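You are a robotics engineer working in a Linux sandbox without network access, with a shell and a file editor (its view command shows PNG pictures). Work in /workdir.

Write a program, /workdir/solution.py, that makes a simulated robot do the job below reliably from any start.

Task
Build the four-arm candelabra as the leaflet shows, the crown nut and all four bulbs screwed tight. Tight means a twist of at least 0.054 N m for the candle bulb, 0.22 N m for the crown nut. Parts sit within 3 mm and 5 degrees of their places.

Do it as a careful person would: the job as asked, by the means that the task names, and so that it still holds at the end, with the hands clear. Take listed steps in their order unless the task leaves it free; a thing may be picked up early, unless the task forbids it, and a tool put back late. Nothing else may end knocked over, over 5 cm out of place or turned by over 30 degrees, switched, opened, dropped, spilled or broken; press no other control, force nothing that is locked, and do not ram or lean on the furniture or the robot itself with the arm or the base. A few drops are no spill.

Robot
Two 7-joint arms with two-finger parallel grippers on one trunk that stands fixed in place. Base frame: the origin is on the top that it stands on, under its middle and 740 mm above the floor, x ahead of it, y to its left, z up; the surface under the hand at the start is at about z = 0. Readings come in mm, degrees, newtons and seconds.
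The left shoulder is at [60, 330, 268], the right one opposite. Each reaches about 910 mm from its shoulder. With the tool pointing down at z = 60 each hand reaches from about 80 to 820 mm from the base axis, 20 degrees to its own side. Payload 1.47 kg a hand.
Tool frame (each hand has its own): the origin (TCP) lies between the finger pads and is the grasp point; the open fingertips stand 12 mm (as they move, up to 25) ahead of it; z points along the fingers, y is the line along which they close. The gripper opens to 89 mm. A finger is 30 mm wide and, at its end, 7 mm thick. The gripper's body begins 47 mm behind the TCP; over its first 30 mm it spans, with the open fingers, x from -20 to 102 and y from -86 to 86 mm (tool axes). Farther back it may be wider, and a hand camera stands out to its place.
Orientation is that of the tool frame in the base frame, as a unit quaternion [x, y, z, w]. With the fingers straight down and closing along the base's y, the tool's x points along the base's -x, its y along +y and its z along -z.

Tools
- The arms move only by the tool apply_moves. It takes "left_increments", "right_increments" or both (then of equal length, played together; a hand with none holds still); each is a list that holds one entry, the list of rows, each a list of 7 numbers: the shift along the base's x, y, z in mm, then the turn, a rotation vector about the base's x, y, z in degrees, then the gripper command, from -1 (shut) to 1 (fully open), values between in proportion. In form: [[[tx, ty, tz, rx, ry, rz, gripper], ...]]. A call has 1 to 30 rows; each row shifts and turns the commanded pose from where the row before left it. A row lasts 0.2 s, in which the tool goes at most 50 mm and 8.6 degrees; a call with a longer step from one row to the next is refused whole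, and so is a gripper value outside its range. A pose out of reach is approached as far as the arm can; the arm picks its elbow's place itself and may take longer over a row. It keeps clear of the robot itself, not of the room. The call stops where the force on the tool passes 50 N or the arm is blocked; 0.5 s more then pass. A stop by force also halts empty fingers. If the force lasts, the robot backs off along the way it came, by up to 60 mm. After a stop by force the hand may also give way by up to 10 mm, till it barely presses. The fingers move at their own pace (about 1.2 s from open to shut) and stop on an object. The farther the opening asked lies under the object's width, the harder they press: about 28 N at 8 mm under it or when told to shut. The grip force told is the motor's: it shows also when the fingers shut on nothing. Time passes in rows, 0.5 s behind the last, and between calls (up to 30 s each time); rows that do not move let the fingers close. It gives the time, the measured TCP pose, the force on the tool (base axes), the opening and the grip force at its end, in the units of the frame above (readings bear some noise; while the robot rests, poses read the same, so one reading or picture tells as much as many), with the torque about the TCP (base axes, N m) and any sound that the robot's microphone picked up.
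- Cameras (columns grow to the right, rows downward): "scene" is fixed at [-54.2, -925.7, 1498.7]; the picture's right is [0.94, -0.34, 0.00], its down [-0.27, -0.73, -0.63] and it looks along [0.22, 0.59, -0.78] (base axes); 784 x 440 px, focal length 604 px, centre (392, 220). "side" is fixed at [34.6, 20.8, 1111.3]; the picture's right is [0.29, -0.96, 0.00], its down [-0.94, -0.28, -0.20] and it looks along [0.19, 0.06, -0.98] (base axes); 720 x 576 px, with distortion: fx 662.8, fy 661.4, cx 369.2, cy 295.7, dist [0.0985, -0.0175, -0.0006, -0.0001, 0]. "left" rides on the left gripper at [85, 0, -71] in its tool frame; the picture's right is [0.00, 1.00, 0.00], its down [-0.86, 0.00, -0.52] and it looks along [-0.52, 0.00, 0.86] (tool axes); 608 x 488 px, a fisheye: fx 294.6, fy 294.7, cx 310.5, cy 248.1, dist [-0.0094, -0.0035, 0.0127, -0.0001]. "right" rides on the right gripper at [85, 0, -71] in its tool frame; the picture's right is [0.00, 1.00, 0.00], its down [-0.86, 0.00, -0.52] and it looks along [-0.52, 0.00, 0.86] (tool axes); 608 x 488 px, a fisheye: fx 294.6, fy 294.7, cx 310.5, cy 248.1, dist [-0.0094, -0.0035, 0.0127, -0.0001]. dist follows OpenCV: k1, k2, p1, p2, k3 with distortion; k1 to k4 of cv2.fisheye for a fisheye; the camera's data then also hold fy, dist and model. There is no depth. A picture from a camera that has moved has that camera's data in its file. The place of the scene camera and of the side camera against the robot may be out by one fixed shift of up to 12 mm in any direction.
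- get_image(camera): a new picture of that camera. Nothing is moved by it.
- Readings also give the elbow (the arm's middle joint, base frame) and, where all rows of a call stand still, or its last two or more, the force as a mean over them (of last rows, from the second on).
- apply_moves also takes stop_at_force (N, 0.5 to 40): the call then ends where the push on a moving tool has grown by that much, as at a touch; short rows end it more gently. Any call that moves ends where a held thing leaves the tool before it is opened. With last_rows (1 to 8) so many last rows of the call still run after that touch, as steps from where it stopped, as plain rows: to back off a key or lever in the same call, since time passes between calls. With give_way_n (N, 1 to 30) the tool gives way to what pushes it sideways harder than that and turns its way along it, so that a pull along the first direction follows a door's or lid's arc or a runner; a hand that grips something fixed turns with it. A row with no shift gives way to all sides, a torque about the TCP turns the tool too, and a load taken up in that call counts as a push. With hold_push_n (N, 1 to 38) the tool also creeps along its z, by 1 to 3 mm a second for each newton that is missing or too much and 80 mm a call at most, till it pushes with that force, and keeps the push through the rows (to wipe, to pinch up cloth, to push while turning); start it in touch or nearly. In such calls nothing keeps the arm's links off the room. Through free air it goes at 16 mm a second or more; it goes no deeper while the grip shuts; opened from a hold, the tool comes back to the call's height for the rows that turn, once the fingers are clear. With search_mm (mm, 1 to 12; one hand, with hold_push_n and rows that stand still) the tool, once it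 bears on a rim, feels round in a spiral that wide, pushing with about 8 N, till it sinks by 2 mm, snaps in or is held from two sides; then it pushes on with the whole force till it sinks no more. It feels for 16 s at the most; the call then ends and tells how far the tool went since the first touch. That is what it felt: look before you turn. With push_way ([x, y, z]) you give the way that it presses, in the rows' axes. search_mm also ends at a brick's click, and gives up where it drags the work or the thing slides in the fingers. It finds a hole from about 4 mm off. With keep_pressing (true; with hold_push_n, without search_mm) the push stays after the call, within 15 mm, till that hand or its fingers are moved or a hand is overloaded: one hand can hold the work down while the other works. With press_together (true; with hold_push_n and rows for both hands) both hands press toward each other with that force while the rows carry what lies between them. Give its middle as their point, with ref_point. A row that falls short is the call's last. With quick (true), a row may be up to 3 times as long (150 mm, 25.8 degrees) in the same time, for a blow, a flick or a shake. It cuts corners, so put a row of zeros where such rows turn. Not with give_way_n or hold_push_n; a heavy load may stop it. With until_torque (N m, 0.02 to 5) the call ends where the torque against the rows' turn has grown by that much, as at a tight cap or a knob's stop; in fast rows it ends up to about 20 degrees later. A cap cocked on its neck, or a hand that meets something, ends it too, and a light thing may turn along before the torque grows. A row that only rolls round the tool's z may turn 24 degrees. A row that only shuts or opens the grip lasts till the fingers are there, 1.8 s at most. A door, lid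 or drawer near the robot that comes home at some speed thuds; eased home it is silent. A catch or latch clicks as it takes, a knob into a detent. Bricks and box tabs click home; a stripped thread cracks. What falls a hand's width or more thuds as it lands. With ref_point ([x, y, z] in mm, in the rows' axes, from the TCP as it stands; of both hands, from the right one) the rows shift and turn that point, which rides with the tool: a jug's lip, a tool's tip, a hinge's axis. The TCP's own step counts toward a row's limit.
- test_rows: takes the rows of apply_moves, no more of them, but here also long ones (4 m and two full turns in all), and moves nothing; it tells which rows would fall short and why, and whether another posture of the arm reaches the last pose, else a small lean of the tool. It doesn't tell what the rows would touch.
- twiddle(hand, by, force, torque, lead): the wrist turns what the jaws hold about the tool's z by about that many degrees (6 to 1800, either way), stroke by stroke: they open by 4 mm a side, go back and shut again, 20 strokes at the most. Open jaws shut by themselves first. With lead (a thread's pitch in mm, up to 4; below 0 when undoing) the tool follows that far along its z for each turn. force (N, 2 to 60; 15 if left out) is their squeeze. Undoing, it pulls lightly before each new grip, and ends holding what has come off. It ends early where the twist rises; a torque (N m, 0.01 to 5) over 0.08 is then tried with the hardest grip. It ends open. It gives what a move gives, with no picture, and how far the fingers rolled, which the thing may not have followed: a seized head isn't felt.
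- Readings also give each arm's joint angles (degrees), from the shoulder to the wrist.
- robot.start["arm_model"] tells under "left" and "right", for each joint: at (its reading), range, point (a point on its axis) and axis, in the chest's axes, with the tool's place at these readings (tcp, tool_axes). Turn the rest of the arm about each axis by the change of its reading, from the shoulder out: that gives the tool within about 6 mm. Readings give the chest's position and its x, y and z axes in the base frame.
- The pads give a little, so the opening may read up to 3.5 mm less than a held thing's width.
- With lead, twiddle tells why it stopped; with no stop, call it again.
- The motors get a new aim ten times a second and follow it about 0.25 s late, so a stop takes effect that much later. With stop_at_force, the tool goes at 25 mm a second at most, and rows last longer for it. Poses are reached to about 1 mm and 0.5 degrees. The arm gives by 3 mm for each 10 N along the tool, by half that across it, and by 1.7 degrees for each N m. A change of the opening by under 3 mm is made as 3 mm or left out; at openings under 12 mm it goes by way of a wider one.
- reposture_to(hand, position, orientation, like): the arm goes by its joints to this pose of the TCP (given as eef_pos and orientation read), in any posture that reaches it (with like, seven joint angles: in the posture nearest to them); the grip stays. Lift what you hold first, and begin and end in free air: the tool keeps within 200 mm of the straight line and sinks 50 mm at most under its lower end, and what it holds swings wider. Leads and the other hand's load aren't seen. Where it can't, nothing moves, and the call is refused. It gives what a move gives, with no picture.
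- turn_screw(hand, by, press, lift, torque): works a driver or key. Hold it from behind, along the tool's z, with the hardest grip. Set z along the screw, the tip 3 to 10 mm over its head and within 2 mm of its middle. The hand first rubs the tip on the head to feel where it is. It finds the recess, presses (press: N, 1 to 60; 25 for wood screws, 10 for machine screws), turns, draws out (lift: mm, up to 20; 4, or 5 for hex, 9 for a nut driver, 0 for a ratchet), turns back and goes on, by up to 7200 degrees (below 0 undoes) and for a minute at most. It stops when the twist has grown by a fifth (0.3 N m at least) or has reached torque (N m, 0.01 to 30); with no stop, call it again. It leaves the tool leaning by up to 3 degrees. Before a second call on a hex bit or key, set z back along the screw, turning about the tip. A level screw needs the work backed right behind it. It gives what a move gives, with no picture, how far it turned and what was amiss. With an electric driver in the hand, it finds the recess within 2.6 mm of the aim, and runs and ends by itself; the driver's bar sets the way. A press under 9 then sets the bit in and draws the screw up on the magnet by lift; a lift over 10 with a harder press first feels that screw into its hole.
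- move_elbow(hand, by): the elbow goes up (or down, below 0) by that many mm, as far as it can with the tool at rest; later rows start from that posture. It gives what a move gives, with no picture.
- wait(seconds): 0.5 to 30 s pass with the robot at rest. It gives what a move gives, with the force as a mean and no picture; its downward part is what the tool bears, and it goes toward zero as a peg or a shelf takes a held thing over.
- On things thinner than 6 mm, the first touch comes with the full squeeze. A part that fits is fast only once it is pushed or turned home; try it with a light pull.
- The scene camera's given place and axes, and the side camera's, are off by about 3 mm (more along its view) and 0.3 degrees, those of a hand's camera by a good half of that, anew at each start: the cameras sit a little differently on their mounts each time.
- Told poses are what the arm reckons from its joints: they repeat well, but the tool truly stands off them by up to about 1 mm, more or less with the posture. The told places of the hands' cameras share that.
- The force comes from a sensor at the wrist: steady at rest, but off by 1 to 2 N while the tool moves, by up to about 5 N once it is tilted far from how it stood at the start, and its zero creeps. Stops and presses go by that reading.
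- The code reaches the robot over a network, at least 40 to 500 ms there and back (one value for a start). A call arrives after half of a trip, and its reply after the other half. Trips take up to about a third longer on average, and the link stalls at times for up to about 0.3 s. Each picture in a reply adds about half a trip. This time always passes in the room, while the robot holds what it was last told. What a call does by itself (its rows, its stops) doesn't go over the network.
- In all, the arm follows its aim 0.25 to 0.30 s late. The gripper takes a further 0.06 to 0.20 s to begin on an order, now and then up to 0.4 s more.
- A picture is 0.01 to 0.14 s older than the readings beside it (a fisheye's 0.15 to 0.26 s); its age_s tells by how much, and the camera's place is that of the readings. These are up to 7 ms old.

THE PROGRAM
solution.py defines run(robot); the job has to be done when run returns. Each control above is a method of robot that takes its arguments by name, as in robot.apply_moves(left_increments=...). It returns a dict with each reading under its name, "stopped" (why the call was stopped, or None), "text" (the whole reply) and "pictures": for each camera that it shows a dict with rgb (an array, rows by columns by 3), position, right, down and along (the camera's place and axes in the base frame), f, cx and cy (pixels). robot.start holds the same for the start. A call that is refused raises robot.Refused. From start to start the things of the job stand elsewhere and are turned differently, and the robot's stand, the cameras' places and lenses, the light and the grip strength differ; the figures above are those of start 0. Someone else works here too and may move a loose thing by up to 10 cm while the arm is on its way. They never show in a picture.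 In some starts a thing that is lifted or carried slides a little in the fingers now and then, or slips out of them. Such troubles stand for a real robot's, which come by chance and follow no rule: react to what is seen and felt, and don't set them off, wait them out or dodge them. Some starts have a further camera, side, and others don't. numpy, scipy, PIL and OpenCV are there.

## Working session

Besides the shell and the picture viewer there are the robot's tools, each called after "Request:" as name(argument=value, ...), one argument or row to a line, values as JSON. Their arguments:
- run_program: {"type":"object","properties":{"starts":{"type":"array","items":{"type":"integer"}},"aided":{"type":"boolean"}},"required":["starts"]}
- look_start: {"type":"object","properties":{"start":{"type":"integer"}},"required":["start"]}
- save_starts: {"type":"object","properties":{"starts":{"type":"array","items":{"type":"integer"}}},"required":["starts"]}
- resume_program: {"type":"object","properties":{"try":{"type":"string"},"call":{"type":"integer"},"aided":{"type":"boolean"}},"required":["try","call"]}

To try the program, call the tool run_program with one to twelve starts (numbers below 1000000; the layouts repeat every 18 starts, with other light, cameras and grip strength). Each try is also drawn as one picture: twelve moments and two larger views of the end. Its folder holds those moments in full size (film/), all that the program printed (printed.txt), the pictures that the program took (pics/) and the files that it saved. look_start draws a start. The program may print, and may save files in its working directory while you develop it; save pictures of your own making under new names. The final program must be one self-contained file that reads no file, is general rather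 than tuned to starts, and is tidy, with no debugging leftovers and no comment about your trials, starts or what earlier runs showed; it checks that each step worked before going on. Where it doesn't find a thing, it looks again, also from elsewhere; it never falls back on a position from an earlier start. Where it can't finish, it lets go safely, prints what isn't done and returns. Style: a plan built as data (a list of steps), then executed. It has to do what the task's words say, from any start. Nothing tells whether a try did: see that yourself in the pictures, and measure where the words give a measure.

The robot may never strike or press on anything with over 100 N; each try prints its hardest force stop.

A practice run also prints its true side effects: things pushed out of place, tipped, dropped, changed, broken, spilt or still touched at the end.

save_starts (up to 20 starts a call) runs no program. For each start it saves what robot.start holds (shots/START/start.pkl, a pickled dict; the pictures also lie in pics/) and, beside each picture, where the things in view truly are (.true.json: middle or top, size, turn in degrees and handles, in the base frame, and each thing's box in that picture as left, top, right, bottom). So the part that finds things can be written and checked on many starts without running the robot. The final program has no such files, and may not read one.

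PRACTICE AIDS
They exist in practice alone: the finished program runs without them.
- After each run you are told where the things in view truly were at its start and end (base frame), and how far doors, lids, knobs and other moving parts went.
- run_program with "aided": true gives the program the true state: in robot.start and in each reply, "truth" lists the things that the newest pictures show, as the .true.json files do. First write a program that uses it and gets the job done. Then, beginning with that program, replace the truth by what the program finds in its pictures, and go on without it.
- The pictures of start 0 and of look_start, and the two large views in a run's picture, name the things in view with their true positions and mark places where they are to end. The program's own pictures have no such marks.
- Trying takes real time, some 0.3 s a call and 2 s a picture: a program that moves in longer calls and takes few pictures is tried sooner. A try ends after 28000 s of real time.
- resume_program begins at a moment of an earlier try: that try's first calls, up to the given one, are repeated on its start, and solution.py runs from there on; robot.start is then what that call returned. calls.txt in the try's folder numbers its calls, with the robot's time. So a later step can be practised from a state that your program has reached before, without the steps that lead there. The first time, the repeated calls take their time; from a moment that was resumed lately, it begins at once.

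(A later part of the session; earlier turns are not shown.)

```bash
cd /workdir; ls; wc -l src/*; cat mk.sh; cat src/a_*.py src/b_*.py src/c_*.py
```

```text
dev
dump.py
mk.sh
pics
runs
shots
solution.py
src
start0
v
  168 src/a_geometry.py
  145 src/b_shapes.py
   82 src/c_view.py
  226 src/d_vision.py
   16 src/dev_hooks.py
  229 src/e_hand.py
  237 src/f_cell.py
  150 src/g_plan.py
  430 src/h_job.py
 1683 total
#!/bin/bash
# usage: mk.sh upto extra   -> dev solution.py
cd /workdir
( for f in src/?_*.py; do b=$(basename $f); [[ "${b:0:1}" > "$1" ]] || cat $f; done; cat src/dev_hooks.py; [ -n "$2" ] && cat $2 ) > solution.py
python3 -m py_compile solution.py && rm -rf __pycache__
"""Builds the four-arm candelabra: arms, crown nut, drip cups, sleeves and bulbs.

Lengths are mm and angles degrees. A pose of a hand is (x, y, z, yaw, lean x, lean y):
the tool points down, is leant by the lean vector and then turned about the vertical by yaw.
"""
import contextlib
import copy
import functools
import heapq
import itertools
from collections import namedtuple

import cv2
import numpy as np
from scipy import ndimage
from scipy.spatial import cKDTree
from scipy.spatial.transform import Rotation


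# ---------------------------------------------------------------- geometry

UP = np.array([0.0, 0.0, 1.0])
DOWN = np.diag([-1.0, 1.0, -1.0])


def turn(vector):
    return cv2.Rodrigues(np.radians(vector, dtype=float))[0]


def turn_of(matrix):
    return Rotation.from_matrix(matrix).as_rotvec(degrees=True)


def spin(angle):
    return turn([0, 0, angle])


def way(angle):
    angle = np.radians(angle)
    return np.stack([np.cos(angle), np.sin(angle), 0 * angle], -1)


def bearing(v):
    return np.degrees(np.arctan2(v[1], v[0]))


def length(v):
    return np.linalg.norm(v, axis=-1)


def unit(v):
    return v / (length(v)[..., None] + 1e-12)


def wrap(angle, period=360):
    return (angle + period / 2) % period - period / 2


def tilt(axis):
    return np.degrees(np.arccos(np.clip(axis[2], -1, 1)))


def swing(axis):
    """The shortest turn that takes the vertical to the axis."""
    return tilt(axis) * way(bearing(axis) + 90)


def grid(*axes):
    return np.stack(np.meshgrid(*axes, indexing="ij"), -1)


def spaced(low, high, step):
    """The middles of equal parts of a stretch, about a step apart."""
    count = max(1, round((high - low) / step))
    return low + (np.arange(count) + 0.5) * (high - low) / count


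def thinned(points, step):
    """The indices of about one point to each cube of that side."""
    return np.unique(np.round(points / step), axis=0, return_index=True)[1]


def box(x, y, z, step):
    """Points on the faces of a box."""
    points = grid(*[np.linspace(a, b, 2 + int(abs(b - a) / step)) for a, b in (x, y, z)])
    outer = np.ones(points.shape[:3], bool)
    outer[1:-1, 1:-1, 1:-1] = False
    return points[outer]


def pose_of(point, yaw, lean=(0, 0)):
    return np.array([*point, yaw, lean[0], lean[1]], float)


def axes_of(pose):
    return spin(pose[3]) @ turn([pose[4], pose[5], 0]) @ DOWN


def shifted(pose, shift):
    return pose + np.r_[shift, 0, 0, 0]


class Frame:
    """A rigid placement: axes R and origin p."""

    def __init__(self, R, p):
        self.R, self.p = np.array(R, float), np.array(p, float)

    def __call__(self, points):
        return points @ self.R.T + self.p

    def __matmul__(self, other):
        return Frame(self.R @ other.R, self(other.p))

    def inverse(self):
        return Frame(self.R.T, -self.p @ self.R)

    def moved(self, change):
        """Shifted and turned by six numbers in its own axes."""
        return self @ Frame(turn(change[3:]), change[:3])

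    @property
    def axis(self):
        return self.R[:, 2]

    @property
    def yaw(self):
        return bearing(self.R[:, 0])


def standing(point, yaw=0):
    return Frame(spin(yaw), point)


def frame_of(pose):
    return Frame(axes_of(pose), pose[:3])


def pose_near(frame, yaw):
    """A tool frame as the pose whose yaw is nearest to the one given."""
    level = frame.R @ DOWN
    lean = swing(level[:, 2])
    own = bearing((turn(-lean) @ level)[:, 0])
    return pose_of(frame.p, yaw + wrap(own - yaw), spin(-own) @ lean)


def backed(pose, distance):
    """The pose drawn back along the tool."""
    return shifted(pose, -distance * axes_of(pose)[:, 2])


def between(poses, step, degrees):
    """The poses from the first on through the others, no farther apart than the step and the degrees."""
    for a, b in zip(poses, poses[1:]):
        turned = abs(b[3] - a[3]) + length(b[4:] - a[4:])
        yield from np.linspace(a, b, 1 + int(np.ceil(max(length(b[:3] - a[:3]) / step, turned / degrees, 1))))[1:]


def cheapest_first(options, surcharge):
    """Gives (cost, option) pairs in the order of cost plus a surcharge that is worked out only when needed."""
    heap = [(cost, number, False, option) for number, (cost, option) in enumerate(options) if cost < np.inf]
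    heapq.heapify(heap)
    while heap:
        cost, number, full, option = heapq.heappop(heap)
        if full:
            yield cost, option
        elif (extra := surcharge(option)) < np.inf:
            heapq.heappush(heap, (cost + extra, number, True, option))


# ---------------------------------------------------------------- shapes

TABLE, GOLD, WOOD, TEAL, CREAM, DARK, WHITE, HIDDEN = 1, 2, 4, 8, 16, 32, 64, 128
GLINT_OR_SHADE = {TEAL: WHITE, WHITE: CREAM | DARK, CREAM: WHITE | WOOD | DARK}
ORIGIN = standing([0, 0, 0])


class Solid:
    """A closed profile of (radius, height) corners, outside upward, turned about the frame's z.

    With oblong it has four sides, and is that many times as long as wide.
    Each of its edges is a row of four vectors: a point, the tangent and the normals of the two faces.
    """

    def __init__(self, colour, profile, frame=ORIGIN, oblong=0):
        self.colour, self.frame, self.oblong = colour, frame, oblong
        self.corners = np.array(profile, float)
        self.steps = np.roll(self.corners, -1, 0) - self.corners
        sides = 4 if oblong else int(np.clip(2.5 * self.corners[:, 0].max(), 20, 96))
        half, normals, rows = 180 / sides, unit(self.steps[:, ::-1] * [1, -1]), []

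        def at(flat, angle):
            return flat[0] * way(angle) + flat[1] * UP

        for corner, step, normal, before in zip(self.corners, self.steps, normals, np.roll(normals, 1, 0)):
            width = corner[0] * np.tan(np.radians(half))
            if corner[0] > 0:
                rows += [[at(corner, 0) + [0, s, 0], way(90), at(before, 0), at(normal, 0)]
                         for s in spaced(-width, width, 2.5)]
            if corner[0] + step[0] / 2 > 0:
                rows += [[at((corner + s * unit(step)) / [np.cos(np.radians(half)), 1], half), at(unit(step), half),
                          at(normal, 0), at(normal, 2 * half)] for s in spaced(0, length(step), 2.5)]
        edges = np.concatenate([np.array(rows) @ spin(2 * half * k).T for k in range(sides)])
        edges[:, 0, 0] *= oblong or 1
        self.edges = carried(edges, frame)

    def contains(self, points):
        x, y, z = self.frame.inverse()(points).T
        r, inside = np.maximum(abs(x) / self.oblong, abs(y)) if self.oblong else np.hypot(x, y), np.zeros(len(z), bool)
        for (r0, z0), (dr, dz) in zip(self.corners, self.steps):
            if dz:
                inside ^= ((z0 > z) != (z0 + dz > z)) & (r < r0 + (z - z0) * dr / dz)
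        return inside


def carried(edges, frame):
    return edges @ frame.R.T + np.outer([1, 0, 0, 0], frame.p)


def tube(colour, radius, path):
    ends = np.array([[x, 0, z] for x, z in path], float)
    pieces = [Solid(colour, [(0, 0), (radius, 0), (radius, length(b - a)), (0, length(b - a))],
                    Frame(turn(swing(unit(b - a))), a)) for a, b in zip(ends, ends[1:])]
    for piece in pieces:
        piece.edges = piece.edges[abs(piece.edges[:, 1] @ piece.frame.axis) > 0.5]
    return pieces


class Shape:
    """What a kind of thing looks like; skin samples its surface. Furniture has a skin only."""

    def __init__(self, name, solids=(), skin=None, colour=None):
        self.name, self.solids = name, solids
        if solids:
            self.edges = np.concatenate([solid.edges for solid in solids])
            colours = np.concatenate([[solid.colour] * len(solid.edges) for solid in solids])
            self.edge_colours = np.array([colour | GLINT_OR_SHADE.get(colour, 0) for colour in colours])
            few = thinned(self.edges[:, 0], 3.5)
            self.skin, self.colours = self.edges[few, 0], colours[few]
        else:
            self.skin, self.colours = skin, np.full(len(skin), colour)
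        self.colour = np.bincount(self.colours).argmax()
        self.middle = (self.skin.min(0) + self.skin.max(0)) / 2
        self.upended = Frame(DOWN, self.middle - DOWN @ self.middle)


class Thing:
    def __init__(self, shape, frame):
        self.shape, self.frame = shape, frame

    @property
    def middle(self):
        return self.frame(self.shape.middle)

    @property
    def skin(self):
        return self.frame(self.shape.skin)


SOCKET_AT, HUB_TOP, HOLDER_AT = 21, 84, 88

ARM = Shape("arm", [
    Solid(GOLD, [(0, -20.7), (4.7, -20.7), (4.7, 0), (0, 0)], oblong=1),
    Solid(GOLD, [(0, 0), (6.8, 0), (6.8, 13.3), (0, 13.3)], standing([1.2, 0, 0]), oblong=1.15),
    *tube(GOLD, 3.6, [(9, 8.3), (27, 8.7), (41, 2), (51.2, -10.2), (67.8, -16.8), (81.3, -10.7), (88, 0.5), (88, 8)]),
    Solid(GOLD, [(0, 8), (4.5, 8), (13.9, 16.1), (13.9, 20.2), (0, 20.2)], standing([HOLDER_AT, 0, 0])),
    Solid(DARK, [(6.9, 20.2), (8.9, 20.2), (8.9, 62.1), (6.9, 62.1)], standing([HOLDER_AT, 0, 0]))])
STAND = Shape("stand", [
    Solid(GOLD, [(0, 0), (72, 0), (72, 4), (13, 21), (10, 32), (16, 42), (9, 55), (34, 55), (34, HUB_TOP),
                 (7.5, HUB_TOP), (7.5, 96), (4, 96), (4, 110), (0, 110)]),
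    *[Solid(GOLD, [(5, 82), (5.1, 82), (5.1, HUB_TOP), (5, HUB_TOP)], standing(SOCKET_AT * way(90 * k)), oblong=1)
      for k in range(4)]])
NUT = Shape("crown nut", [
    Solid(GOLD, [(0, 0), (29, 0), (29, 4), (13.8, 4), (13.8, 23.6), (5.5, 32.3), (2, 46), (0, 46)])])
CUP = Shape("drip cup", [
    Solid(TEAL, [(9.7, 0), (15, 0), (23.9, 4.6), (24.1, 14), (21.4, 14), (20.6, 5.9), (14, 3.8), (9.7, 3.8)])])
SLEEVE = Shape("sleeve", [Solid(CREAM, [(9.5, 0), (12.5, 0), (12.5, 38.2), (9.5, 38.2)])])
BULB = Shape("bulb", [Solid(WHITE, [(0, 0), (4, 0), (6.4, 3), (6.4, 17), (10.7, 21), (17, 34), (17.9, 44), (17.2, 53),
                                   (12.5, 66), (8.4, 76), (2, 86), (0, 86)])])
ARM_RACK = Shape("arm rack", colour=WOOD, skin=np.vstack(
    [box((-67, 67), (-114, 114), (10, 10), 5)] + [box((x - 13, x + 13), (-114, 114), (10, 36), 5) for x in (-45, 45)]))
BULB_RACK = Shape("bulb rack", colour=WOOD, skin=box((-30, 30), (-114, 114), (4, 24), 5))
LEAFLET = Shape("leaflet", colour=WHITE, skin=box((0, 0), (-208, 208), (0, 297), 6) @ turn([0, 27.5, 0]).T + 3 * UP)


# ---------------------------------------------------------------- the gripper

OPEN = 89.0


def fingertip(opening):
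    """How far the fingertips stand ahead of the TCP."""
    return np.interp(opening, [0, 17, 44, 66, OPEN], [24.2, 24.8, 23.2, 19, 11.7])


def jaw_boxes(opening):
    """The fingers, their links and the gripper's body, as spans along the tool's x, y and z."""
    inner, tip = opening / 2, fingertip(opening)
    jaw = [((-16, 16), (inner, inner + 7.5), (tip - 42, tip)),
           ((-11, 11), (inner + 4, inner + 14), (tip - 44, tip - 7)),
           ((-16, 16), (inner + 2, inner + 30), (tip - 58, tip - 42)),
           ((-16, 16), (inner + 8, 56 + opening / 3), (-90, tip - 58)),
           ((-22, 30), (0, 20), (-100, -48)), ((-22, 32), (20, 53), (-100, -48))]
    return jaw + [(x, (-y[1], -y[0]), z) for x, y, z in jaw]


WRIST = np.vstack([box((-58, -30), (-30, 30), (-122, -82), 8), box((30, 112), (-17, 17), (-130, -66), 8),
                   box((-38, 38), (-38, 38), (-185, -100), 12), box((-48, 48), (-48, 48), (-290, -185), 16)])


@functools.lru_cache(None)
def gripper_skin(opening):
    return np.vstack([box(*spans, 4 if spans[2][1] > 0 else 7) for spans in jaw_boxes(opening)] + [WRIST])


# ---------------------------------------------------------------- pictures

CAMERA = Frame([[0, -0.8559, -0.5171], [1, 0, 0], [0, -0.5171, 0.8559]], [85, 0, -70.4])


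def colour_labels(rgb):
    """For each pixel, the colours that it may be of, judged against the table's in the same picture."""
    r, g, b = np.log(cv2.GaussianBlur(rgb.astype(np.float32), (0, 0), 0.7) + 2).transpose(2, 0, 1)
    tones = np.stack([r - g, g - b, (r + g + b) / 3])
    table = (tones[0] > 0.3) & (tones[1] < 0.5 * tones[0]) & (tones[2] > 3.6)
    usual = np.median(tones[:, table], 1) if table.mean() > 0.02 else np.array([0.49, 0.12, 4.43])
    red, yellow, light = tones - usual[:, None, None]
    neutral = (red > -0.78) & (red < -0.24)
    labels = (TABLE * ((red > -0.15) & (yellow < 0.16)) + GOLD * (yellow > 0.52) + TEAL * (red < -0.66)
              + WOOD * ((yellow > 0.2) & (yellow < 0.6) & (red > -0.33))
              + CREAM * (neutral & (yellow > -0.03) & (red + yellow < -0.05) & (light > -0.9))
              + WHITE * (neutral & (yellow < 0.07) & (light > -0.3))
              + DARK * ((light < -1.1) | neutral & (yellow < 0.1) & (light < -0.1)))
    return labels.astype(np.uint8)


def sampled(image, pixels):
    return cv2.remap(image, pixels.astype(np.float32), None, cv2.INTER_LINEAR)


class View:
    """A picture with its camera. A hand's camera comes with its mount's correction and the gripper's opening."""

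    def __init__(self, picture, mount=np.zeros(6), opening=None):
        told = np.array([picture["right"], picture["down"], picture["along"]]).T
        self.tool = Frame(Rotation.from_matrix(told).as_matrix(), picture["position"]) @ CAMERA.inverse()
        self.rgb = np.array(picture["rgb"], np.uint8)
        self.focal = np.array([picture["f"], picture.get("fy", picture["f"])])
        self.centre = np.array([picture["cx"], picture["cy"]])
        self.fisheye, self.dist = picture.get("model") == "fisheye", picture.get("dist", [0])
        self.mount, self.labels = mount, colour_labels(self.rgb)
        if opening is not None:
            rows, columns = np.indices(self.labels.shape)
            self.labels[np.hypot(columns - self.centre[0], rows - self.centre[1]) > 0.49 * len(columns[0])] = HIDDEN
            self.cover_gripper(self.tool, opening)

    @property
    def camera(self):
        return self.tool @ Frame(turn(self.mount[3:]) @ CAMERA.R, CAMERA.p + self.mount[:3])

    def pixels(self, points):
        q = self.camera.inverse()(points)
        r = np.hypot(q[..., 0], q[..., 1]) + 1e-9
        angle = np.minimum(np.arctan2(r, q[..., 2]), 1.4)
        out = angle * np.polyval([*self.dist[::-1], 1], angle ** 2) if self.fisheye else np.tan(angle)
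        return q[..., :2] * (out / r)[..., None] * self.focal + self.centre

    def cover(self, points):
        """Marks what lies behind a convex body as hidden."""
        hull = cv2.convexHull(np.round(self.pixels(points)).astype(np.int32))
        cv2.fillConvexPoly(self.labels, hull, HIDDEN)
        cv2.polylines(self.labels, [hull], True, HIDDEN, 3)

    def cover_gripper(self, tool, opening):
        for spans in jaw_boxes(opening):
            self.cover(tool(box(*spans, 12)))

    def without(self, things):
        """A copy in which the pixels that these things account for are of no colour."""
        view = copy.copy(self)
        view.labels = self.labels.copy()
        for thing in things:
            pixels = self.pixels(thing.skin)
            x, y = np.round(pixels[self.labels_at(pixels) != HIDDEN]).astype(int).T
            mask = np.zeros_like(self.labels)
            mask[y, x] = HIDDEN - 1 if thing.shape is LEAFLET else np.bitwise_or.reduce(thing.shape.colours)
            size = 3 + 2 * int(4 * self.focal[0] / length(thing.middle - self.camera.p))
            view.labels[cv2.dilate(mask, np.ones((size, size))) & self.labels > 0] = 0
        return view

    def labels_at(self, pixels):
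        rows, columns = self.labels.shape
        x, y = np.moveaxis(np.round(pixels).astype(int), -1, 0)
        within = (x > 0) & (x < columns - 1) & (y > 0) & (y < rows - 1)
        return np.where(within, self.labels[y * within, x * within], HIDDEN)
```

```bash
cd /workdir; cat src/d_*.py src/e_*.py
```

```text
# ---------------------------------------------------------------- finding and measuring

def outline(view, things):
    """The edges of the things that the view shows, their colours, and which of them are contours."""
    edges = np.concatenate([carried(thing.shape.edges, thing.frame) for thing in things])
    colours = np.concatenate([thing.shape.edge_colours for thing in things])
    sight = unit(view.camera.p - edges[:, 0])
    facing = np.einsum("nfc,nc->nf", edges[:, 2:], sight) > 0
    contour = facing[:, 0] != facing[:, 1]
    crease = facing.all(1) & (np.sum(edges[:, 2] * edges[:, 3], 1) < 0.72)
    shown = np.flatnonzero(contour | crease)
    shown = shown[view.labels_at(view.pixels(edges[shown, 0])) != HIDDEN]
    starts = edges[shown, 0] + 0.4 * (edges[shown, 2] + edges[shown, 3])
    rays = starts[:, None] + sight[shown, None] * np.geomspace(1.5, 110, 36)[:, None]
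    blocked = np.zeros(rays.shape[:2], bool)
    for thing in things:
        points = thing.frame.inverse()(rays)
        near = ((points > thing.shape.skin.min(0) - 1) & (points < thing.shape.skin.max(0) + 1)).all(2)
        for solid in thing.shape.solids:
            blocked[near] |= solid.contains(points[near])
    shown = shown[~blocked.any(1)]
    return edges[shown], colours[shown], contour[shown]


def sightings(view, edges, colours, contour, reach):
    """Seeks each edge across itself, within reach pixels: where it is, its normal and a weight."""
    at = view.pixels(edges[:, 0])
    along = unit(view.pixels(edges[:, 0] + 0.1 * edges[:, 1]) - at)
    normal = along[:, ::-1] * [1, -1]
    outward = view.pixels(edges[:, 0] + 0.1 * (edges[:, 2] + edges[:, 3])) - at
    normal *= np.where(np.sum(normal * outward, 1, keepdims=True) < 0, -1, 1)
    steps = np.arange(-reach - 2.5, reach + 2.6, 0.5)
    across = at[:, None] + normal[:, None] * steps[:, None]
    image = view.rgb.astype(np.float32)
    profile = sum(sampled(image, across + k * along[:, None]) for k in (-1, 0, 1)) / 3
    fall = length(profile[:, 2:-6] + profile[:, 3:-5] - profile[:, 5:-3] - profile[:, 6:-2]) / 3
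    labels = view.labels_at(across)
    own = labels & colours[:, None] > 0
    inner, outer = own[:, :-8] | own[:, 2:-6], own[:, 8:]
    trust = np.where(contour[:, None], inner * (1 - 0.6 * outer), 0.4 * (inner | outer))
    trust = (trust * (labels[:, :-8] != HIDDEN) * (labels[:, 8:] != HIDDEN))[:, 1:-1]
    before, peak, after, steps = fall[:, :-2], fall[:, 1:-1], fall[:, 2:], steps[5:-5]
    score = np.sqrt(peak) * (peak >= before) * (peak >= after) * (peak > 7) * trust * (1 - 0.5 * (steps / reach) ** 2)
    best = np.arange(len(at)), score.argmax(1)
    shift = steps[best[1]] + 0.25 * (after - before)[best] / np.maximum((2 * peak - before - after)[best], 1e-3)
    weight = (score[best] > 0) * np.minimum(1, peak[best] / 25) * np.maximum(trust[best], 0.6)
    return at + normal * np.clip(shift, -reach - 1, reach + 1)[:, None], normal, weight


def solve(errors, weights, x, spread, scale):
    """Robust least squares, with x held toward zero by its spread."""
    free = np.flatnonzero(spread)
    for _ in range(3):
        error = errors(x)
        slopes = np.stack([(errors(x + step) - error) / 0.01 for step in 0.01 * np.eye(len(x))[free]], 1)
        pull = slopes.T * weights / (1 + (error / scale) ** 2) / (3 * scale) ** 2
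        hold = 1 / np.square(spread[free])
        x = x.copy()
        x[free] -= np.linalg.solve(pull @ slopes + np.diag(hold), pull @ error + x[free] * hold)
    return x


def fit(views, things, pivot, spread, reaches=(6, 4, 2, 2), within=np.inf):
    """Moves the things as one body till their edges fall on those in the views.

    spread tells how far they may shift along and turn about the pivot's axes; only edges within
    that distance of the pivot count.
    Gives the motion and the share of the contour that was found.
    """
    def motion(x):
        return pivot.moved(x) @ pivot.inverse()

    def errors(x):
        move = motion(x)
        return np.concatenate([np.sum((view.pixels(move(points)) - at) * normal, 1)
                               for view, points, at, normal, _, _ in seen])

    x = np.zeros(6)
    for reach in reaches:
        seen = []
        for view in views:
            edges, colours, contour = outline(view, [Thing(t.shape, motion(x) @ t.frame) for t in things])
            near = length(edges[:, 0] - pivot.p) < within
            if near.any():
                seen.append((view, motion(x).inverse()(edges[near, 0]),
                             *sightings(view, edges[near], colours[near], contour[near], reach), contour[near]))
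        if not seen:
            return ORIGIN, 0
        weights, contour = (np.concatenate([entry[k] for entry in seen]) for k in (4, 5))
        x = solve(errors, weights, x, np.array(spread, float), max(0.45, reach / 4))
    return motion(x), np.sum(contour & (weights > 0) & (abs(errors(x)) < 1.3)) / (contour.sum() + 8)


def fit_slid(view, thing, pads, angles, spread):
    """Fits a part that may have slid along the fingers and swung between their pads: its frame and the share found."""
    fits = []
    for angle, slide in itertools.product(angles, (0, 7)):
        frame = pads.moved([0, 0, slide, 0, angle, 0]) @ pads.inverse() @ thing.frame
        motion, found = fit([view], [Thing(thing.shape, frame)], pads, spread, (10, 6, 4, 2, 2))
        fits.append((motion @ frame, found - (abs(angle) + slide) / 1000))
    return max(fits, key=lambda entry: entry[1])


def probes(shape, rest):
    """Points on a shape that rests so, with their colours, and points beside it; all from its middle."""
    random = np.random.default_rng(0)
    skin = rest(shape.skin) - rest(shape.middle) * [1, 1, 0]
    margin = 6 if shape.solids else 12
    chosen, aside = random.choice(len(skin), 20000), margin * way(random.uniform(0, 360, 20000))
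    rim = np.flatnonzero(cKDTree(skin[:, :2]).query((skin[chosen] + aside)[:, :2])[0] > 0.85 * margin)[:32]
    anywhere = chosen[:16 if shape.solids else 0]
    return (np.vstack([skin[anywhere], skin[chosen[rim]] - 0.45 * aside[rim]]),
            shape.colours[np.r_[anywhere, chosen[rim]]], skin[chosen[rim]] + aside[rim])


def share(views, points, colours, unseen=0.4):
    """For each point, the share of the views that show it in that colour."""
    hits = seen = 0
    for view in views:
        labels = view.labels_at(view.pixels(points))
        hits, seen = hits + (labels & colours > 0), seen + (labels != HIDDEN)
    return np.where(seen, hits / np.maximum(seen, 1), unseen)


def guesses(views, shape, rest, spots, allowed, count):
    """The likeliest frames of a shape that rests so on one of the spots, a grid of table points."""
    inside, colours, beside = probes(shape, rest)
    there = share(views, spots + np.median(inside[:, 2]) * UP, shape.colour) > 0.4
    spots = spots[ndimage.binary_dilation(there, iterations=4) & allowed]
    round_one = shape in (NUT, CUP, SLEEVE, BULB, STAND) and abs(rest.axis[2]) > 0.99
    step = 360 if round_one else np.clip(300 / length(inside[:, :2]).max(), 3, 15)
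    found = []
    for yaw in np.arange(0, 360, step):
        on, off = inside @ spin(yaw).T, beside @ spin(yaw).T
        likely = spots[share(views, spots[:, None] + on[:6], colours[:6]).mean(1) > 0.45]
        scores = (share(views, likely[:, None] + on, colours).mean(1)
                  - (share(views, likely[:, None] + off, shape.colour) ** 2).mean(1))
        found += [(scores[k], likely[k], yaw) for k in np.flatnonzero(scores > 0.2)]
    best = []
    for score, spot, yaw in sorted(found, key=lambda entry: -entry[0]):
        if len(best) < count and all(length(spot - other) > 22 for other, _ in best):
            best.append((spot, standing(spot, yaw) @ standing(-rest(shape.middle) * [1, 1, 0]) @ rest))
            best[-1][1].score = score  #DEV
    return [frame for _, frame in best]


def attitudes(views, shape, point, count):
    """The likeliest frames of a shape that lies in any way about the point, bred from random ones."""
    random, corner = np.random.default_rng(0), point - 105
    cube = corner + grid(*[np.arange(0, 210, 3.0)] * 3)
    volumes = {colour: ndimage.gaussian_filter(share(views, cube, colour, 0) ** 2 * (cube[..., 2] > -1), 0.8)
               for colour in set(shape.colours)}
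    chosen, centre = random.choice(len(shape.skin), 120), shape.skin[shape.colours == shape.colour].mean(0)

    def scores(turns, places):
        points = 0.95 * (shape.skin[chosen] - centre) @ turns.as_matrix().transpose(0, 2, 1) + places[:, None]
        return sum(ndimage.map_coordinates(volume, (points[:, shape.colours[chosen] == colour] - corner).T / 3,
                                           order=1).sum(0) for colour, volume in volumes.items())

    turns, places = Rotation.random(400, random), point + random.normal(0, 5, (400, 3))
    best = scores(turns, places)
    for size in np.geomspace(6, 0.6, 70):
        new_turns = Rotation.from_rotvec(random.normal(0, 3 * size, places.shape), degrees=True) * turns
        new_places = places + random.normal(0, size, places.shape)
        new = scores(new_turns, new_places)
        turns[new > best], places[new > best] = new_turns[new > best], new_places[new > best]
        best = np.maximum(best, new)
    frames, marks = [], []
    for k in np.argsort(-best):
        frame = Frame(turns[k].as_matrix(), places[k]) @ standing(-centre)
        mark = np.r_[frame.p, 40 * frame.axis, frame(shape.middle)]
        if len(frames) < count and all(length(mark - other) > 14 for other in marks):
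            frames.append(frame)
            marks.append(mark)
            frame.score = best[k]  #DEV
    return frames


def finger_edges():
    """The sharp edges of the open fingers that a hand's own camera sees."""
    lines = [([16.5, 51.1, -3.9], [16.5, 51.1, 7.1], [0, 1, 0]), ([16.5, 47.1, 9.1], [16.5, 49.8, 9.1], [0, 0, 1]),
             ([-10, 44.4, 10.5], [10, 44.4, 10.5], [0, 0, 1]), ([-14.1, 44.4, -19.5], [-14.1, 44.4, 5.5], [0, -1, 0])]
    edges = np.array([[point, unit(np.subtract(b, a)), outward, outward]
                      for a, b, outward in lines for point in np.linspace(a, b, 10)])
    return np.concatenate([edges, edges * [1, -1, 1]])


def calibrate(views, mount, stand):
    """Corrects a camera's mount, and the stand's frame, by the fingers and the stand in that camera's views."""
    bare = [copy.copy(view) for view in views]
    for view in bare:
        view.labels = colour_labels(view.rgb)
    fingers = finger_edges()

    def errors(x):
        mount[:] = x[:6]
        return np.concatenate([np.sum((view.pixels((holder or stand.moved(x[6:]))(points)) - at) * normal, 1)
                               for view, holder, points, at, normal, _ in seen])

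    x = np.zeros(12)
    for reach in (10, 10, 6, 3, 2, 2):
        seen, frame = [], stand.moved(x[6:])
        for view, own in zip(views, bare):
            edges, colours, contour = outline(view, [Thing(STAND, frame)])
            seen.append((view, None, frame.inverse()(edges[:, 0]), *sightings(view, edges, colours, contour, reach)))
            seen.append((view, view.tool, fingers[:, 0], *sightings(
                own, carried(fingers, view.tool), np.full(len(fingers), DARK), np.ones(len(fingers), bool), reach)))
        weights = np.concatenate([entry[-1] for entry in seen])
        x = solve(errors, weights, x, np.array([2, 2, 2, 0.3, 0.3, 0.3, 5, 5, 1, 0, 0, 5]), max(0.45, reach / 4))
        found = np.mean((weights > 0) & (abs(errors(x)) < 1.3))
    return stand.moved(x[6:]), found


def socket_yaw(views, stand):
    """The turn of the stand, within a quarter turn about its present one, at which its sockets look darkest."""
    yaws, light = stand.yaw + np.arange(-45, 45), 0
    for view in views:
        hub = stand.moved([0, 0, HUB_TOP, 0, 0, 0])
        hub = fit([view], [Thing(STAND, stand)], hub, [4, 4, 0, 0, 0, 0], (10, 6, 3))[0] @ hub
        points = hub.p + (SOCKET_AT * way(yaws[:, None] + [0, 90, 180, 270]))[:, :, None] + 2.5 * way(np.arange(6) * 60)
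        pixels = view.pixels(points.reshape(len(yaws), -1, 3))
        if (view.labels_at(pixels) != HIDDEN).all():
            light = light + np.log(sampled(view.rgb[..., 1], pixels) + 5.0).mean(1)
    return yaws[np.argmin(ndimage.uniform_filter1d(light + 0.0 * yaws, 15, mode="wrap"))]


# ---------------------------------------------------------------- hands

STILL = np.zeros(6)
WRIST_BACK, WRIST_ASIDE, ARM_LENGTH = 247, 76, 630
MID_WIND = 180
GIVE = np.array([0.15, 0.15, 0.3])
PADS = standing([0, 0, 12])


class Failed(Exception):
    """A try at a step did not work."""


class Held(Thing):
    """A part in the tool's frame. It is doubted while the hand's own camera cannot tell how it lies."""

    def __init__(self, shape, frame, grip):
        super().__init__(shape, frame)
        self.grip, self.width, self.doubted, self.home = grip, grip.width, False, None


class Hand:
    """One arm with its gripper and camera.

    aim is the pose last commanded, and refuge the point in free air from which the hand went in among the things.
    """

    def __init__(self, robot, side):
        self.robot, self.side = robot, side
        self.sign = 1 if side == "left" else -1
        self.shoulder = np.array(robot.start["chest position"]) + [60, 330 * self.sign, 0]
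        self.mount, self.offsets, self.held, self.refuge, self.parked = np.zeros(6), [], None, None, False
        self.call("wait", seconds=0.5)
        self.aim, self.opening = self.measured(), min(OPEN, self.width)

    def call(self, control, **arguments):
        try:
            self.reply = getattr(self.robot, control)(**arguments)
        except self.robot.Refused as refusal:
            raise Failed(f"the {self.side} arm refused: {refusal}")
        trace(self, control, arguments)  #DEV

    def read(self, name):
        return np.array(self.reply[f"{self.side}_{name}"], float)

    @property
    def width(self):
        return float(self.read("width"))

    @property
    def body(self):
        """Points on the gripper and on what it holds, in the tool's frame."""
        return np.vstack([gripper_skin(round(self.width))] + ([self.held.skin] if self.held else []))

    def heading(self, point):
        return bearing(point[:3] - self.shoulder)

    def wind(self, pose):
        """How far the last joint is wound up in the pose: from about 0 to 360 degrees."""
        return self.sign * (pose[3] - self.heading(pose))

    def unwound(self, pose):
        """How much of a full clockwise stroke of the last joint the pose has used up."""
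        return abs(self.wind(pose) - MID_WIND - 135 * self.sign)

    def posed(self, point, wind, lean=0):
        return pose_of(point, self.heading(point) + self.sign * wind, (0, lean))

    def pose_for(self, frame, wind=MID_WIND):
        return pose_near(frame, self.heading(frame.p) + self.sign * wind)

    def around(self, radius, heading, z):
        """A point by its distance from the arm's column and its angle toward the arm's own side."""
        return self.shoulder * [1, 1, 0] + radius * way(self.sign * heading) + z * UP

    def measured(self):
        frame = Frame(Rotation.from_quat(self.read("orientation")).as_matrix(), self.read("eef_pos"))
        return self.pose_for(frame, self.read("joint angles")[6] + MID_WIND)

    def wrist(self, pose):
        """Where the end of the forearm is in the pose."""
        frame = frame_of(pose)
        return frame(WRIST_ASIDE * unit(frame.inverse()(self.shoulder) * [1, 1, 0]) - WRIST_BACK * UP)

    def stretch(self, pose):
        return length(self.wrist(pose) - self.shoulder)

    def strain(self, pose):
        """A cost for poses near the arm's limits or near the other arm's column; endless beyond them."""
        wrist, far = backed(pose, WRIST_BACK), self.stretch(pose)
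        near = length(wrist[:2] - self.shoulder[:2])
        rival = min(length(point[:2] - self.shoulder[:2] * [1, -1]) for point in (pose, wrist))
        if near < 205 or far > ARM_LENGTH or rival < 215:
            return np.inf
        return ((max(0, 240 - near) + max(0, far - 590) + max(0, 290 - rival)) / 20
                + max(0, abs(self.wind(pose) - MID_WIND) - 145) / 7)

    def way_over(self, start, goal, z):
        """Poses on an arc round the column from above the start to above the goal, at that height and in reach."""
        ends = np.array([[length((pose[:3] - self.shoulder)[:2]), self.heading(pose), self.wind(pose), *pose[4:]]
                         for pose in (start, goal)])
        count = 2 + int(max(abs(ends[1] - ends[0])[:3] / [150, 15, 45]))
        for radius, heading, wind, *lean in np.linspace(*ends, count):
            pose = pose_of(self.around(radius, self.sign * heading, z), heading + self.sign * wind, lean)
            nearest = min(radius, (backed(pose, WRIST_BACK)[:3] - self.shoulder) @ way(heading))
            yield shifted(pose, way(heading) * (max(0, 235 - nearest) - 1.2 * max(0, self.stretch(pose) - 615)))

    def rows(self, goals, step, degrees):
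        """Rows from the aim through the goals, rounded as the robot rounds them."""
        rows, at = [], frame_of(self.aim)
        for pose in between([self.aim, *goals], step, degrees):
            row = np.round(np.r_[pose[:3] - at.p, turn_of(axes_of(pose) @ at.R.T)], 1)
            at = Frame(turn(row[3:]) @ at.R, at.p + row[:3])
            rows.append(row)
        return rows

    def increments(self, rows):
        return {f"{self.side}_increments": [[[*map(float, row), 2 * self.opening / OPEN - 1] for row in rows]]}

    def shortfall(self, goals):
        """Why the arm could not go through the goals; empty if it can."""
        try:
            text = self.robot.test_rows(**self.increments(self.rows(goals, 400, 90)))["text"]
        except self.robot.Refused as refusal:
            say("   REFUSED", refusal)  #DEV
            return str(refusal)
        "fall short" in text and say("   unreachable", self.side, goals[-1], text[:300].replace("\n", " "))  #DEV
        return text if "fall short" in text else ""

    def raise_elbow(self):
        """Undoes the roll of the upper arm that long moves bring about."""
        if abs(self.read("joint angles")[2]) > 22:
            heading = self.heading(backed(self.aim, WRIST_BACK))
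            with contextlib.suppress(Failed):
                self.work("reposture_to", position=self.aim[:3].tolist(),
                          orientation=Rotation.from_matrix(axes_of(self.aim)).as_quat().tolist(),
                          like=[-self.sign * heading, -15, 0, 130, 0, 70, self.wind(self.aim) - MID_WIND])

    def move(self, *goals, step=40, degrees=8, rest=0, **options):
        """Moves through the goals and tells whether it arrived."""
        rows = self.rows(goals, step, degrees) + [STILL] * rest
        self.parked = False
        for first in range(0, len(rows), 30):
            self.call("apply_moves", **self.increments(rows[first:first + 30]), **options)
            if self.reply["stopped"]:
                break
        goal, now = goals[-1], self.measured()
        arrived = not self.reply["stopped"] and length(now[:3] - goal[:3]) < 6 and length(now[3:] - goal[3:]) < 3
        if arrived and "hold_push_n" not in options:
            self.aim = goal + 0.3 * (now - goal)
        else:
            self.aim = shifted(now, -GIVE * self.read("wrist_force"))
        if self.held and (abs(self.width - self.held.width) > 3 or "left the tool" in str(self.reply["stopped"])):
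            self.grip(0)
            self.held.width = self.width
            if self.width < 5:
                name, self.held = self.held.shape.name, None
                raise Failed(f"the {name} slipped out of the fingers")
        return arrived

    def go(self, *goals, **options):
        if not self.move(*goals, **options):
            raise Failed(f"the {self.side} hand was held up")

    def grip(self, opening):
        self.opening = min(opening, OPEN)
        self.call("apply_moves", **self.increments([STILL]))

    def work(self, control, **arguments):
        """Runs one of the robot's own routines and takes over from where that leaves the hand."""
        self.call(control, hand=self.side, **arguments)
        self.aim = self.measured()
        self.opening = self.opening if self.held else min(OPEN, self.width)

    def carries(self):
        """Where the held thing is."""
        return frame_of(self.measured()) @ self.held.frame

    def view(self):
        picture = self.robot.get_image(camera=self.side)["pictures"][self.side]
        view = View(picture, self.mount, self.width)
        self.offsets.append(view.tool.p - self.read("eef_pos"))
        view.tool.p -= np.median(self.offsets, axis=0)
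        keep(self, view, picture)  #DEV
        return view

    def look(self):
        """A view of what lies beyond the hand; a held part is gauged in it and then blotted out."""
        view = self.view()
        if self.held:
            self.gauge(view)
            for solid in self.held.shape.solids:
                view.cover((view.tool @ self.held.frame)(solid.edges[::5, 0]))
        return view

    def gauge(self, view):
        """Follows by the hand's own camera how the held part lies between the fingers."""
        held, pads = self.held, view.tool @ PADS
        thing = Thing(held.shape, view.tool @ held.frame)
        motion, kept = fit([view], [thing], pads, [1.5, 0.4, 0, 0.6, 0, 0], (4, 3, 2))
        frame, found = motion @ thing.frame, kept
        change = pads.inverse() @ motion @ pads  #DEV
        say("   GAUGE", view.tag, thing.shape.name, kept, change.p, turn_of(change.R))  #DEV
        if kept < 0.68:
            slid, found = fit_slid(view, thing, pads, (0, -8, 8, -18, 18, -30, 30), [2, 0.4, 3, 0.6, 5, 0])
            if found > kept + 0.1 or length(motion(pads.p) - pads.p) > 1.6:
                frame, held.doubted = slid, True
                change = pads.inverse() @ slid @ thing.frame.inverse() @ pads  #DEV
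                say("   SLID", found, change.p, turn_of(change.R))  #DEV
        held.doubted = found < 0.4 or held.doubted and held.shape is ARM
        if found >= 0.4:
            held.frame = view.tool.inverse() @ frame

    def remeasure(self, aside):
        """Measures how the held part has slid or swung, from a view of its side and then from the own camera."""
        held, own = self.held, self.view()
        aside.cover_gripper(own.tool, self.width)
        thing, pads = Thing(held.shape, own.tool @ held.frame), own.tool @ PADS
        frame, found = fit_slid(aside, thing, pads, range(-60, 61, 12), [6, 0, 6, 0, 10, 0])
        change = pads.inverse() @ frame @ held.frame.inverse() @ PADS  #DEV
        say("   ASIDE", aside.tag, found, change.p, turn_of(change.R))  #DEV
        if found < 0.4:
            raise Failed(f"the {held.shape.name} was not made out between the fingers")
        motion, found = fit([own], [Thing(held.shape, frame)], pads, [1.5, 0.5, 1, 0.6, 0.5, 0.3], (5, 3, 2, 2))
        change = pads.inverse() @ motion @ frame @ held.frame.inverse() @ PADS  #DEV
        say("   OWN", own.tag, found, change.p, turn_of(change.R))  #DEV
        held.frame, held.doubted = own.tool.inverse() @ motion @ frame, False
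```

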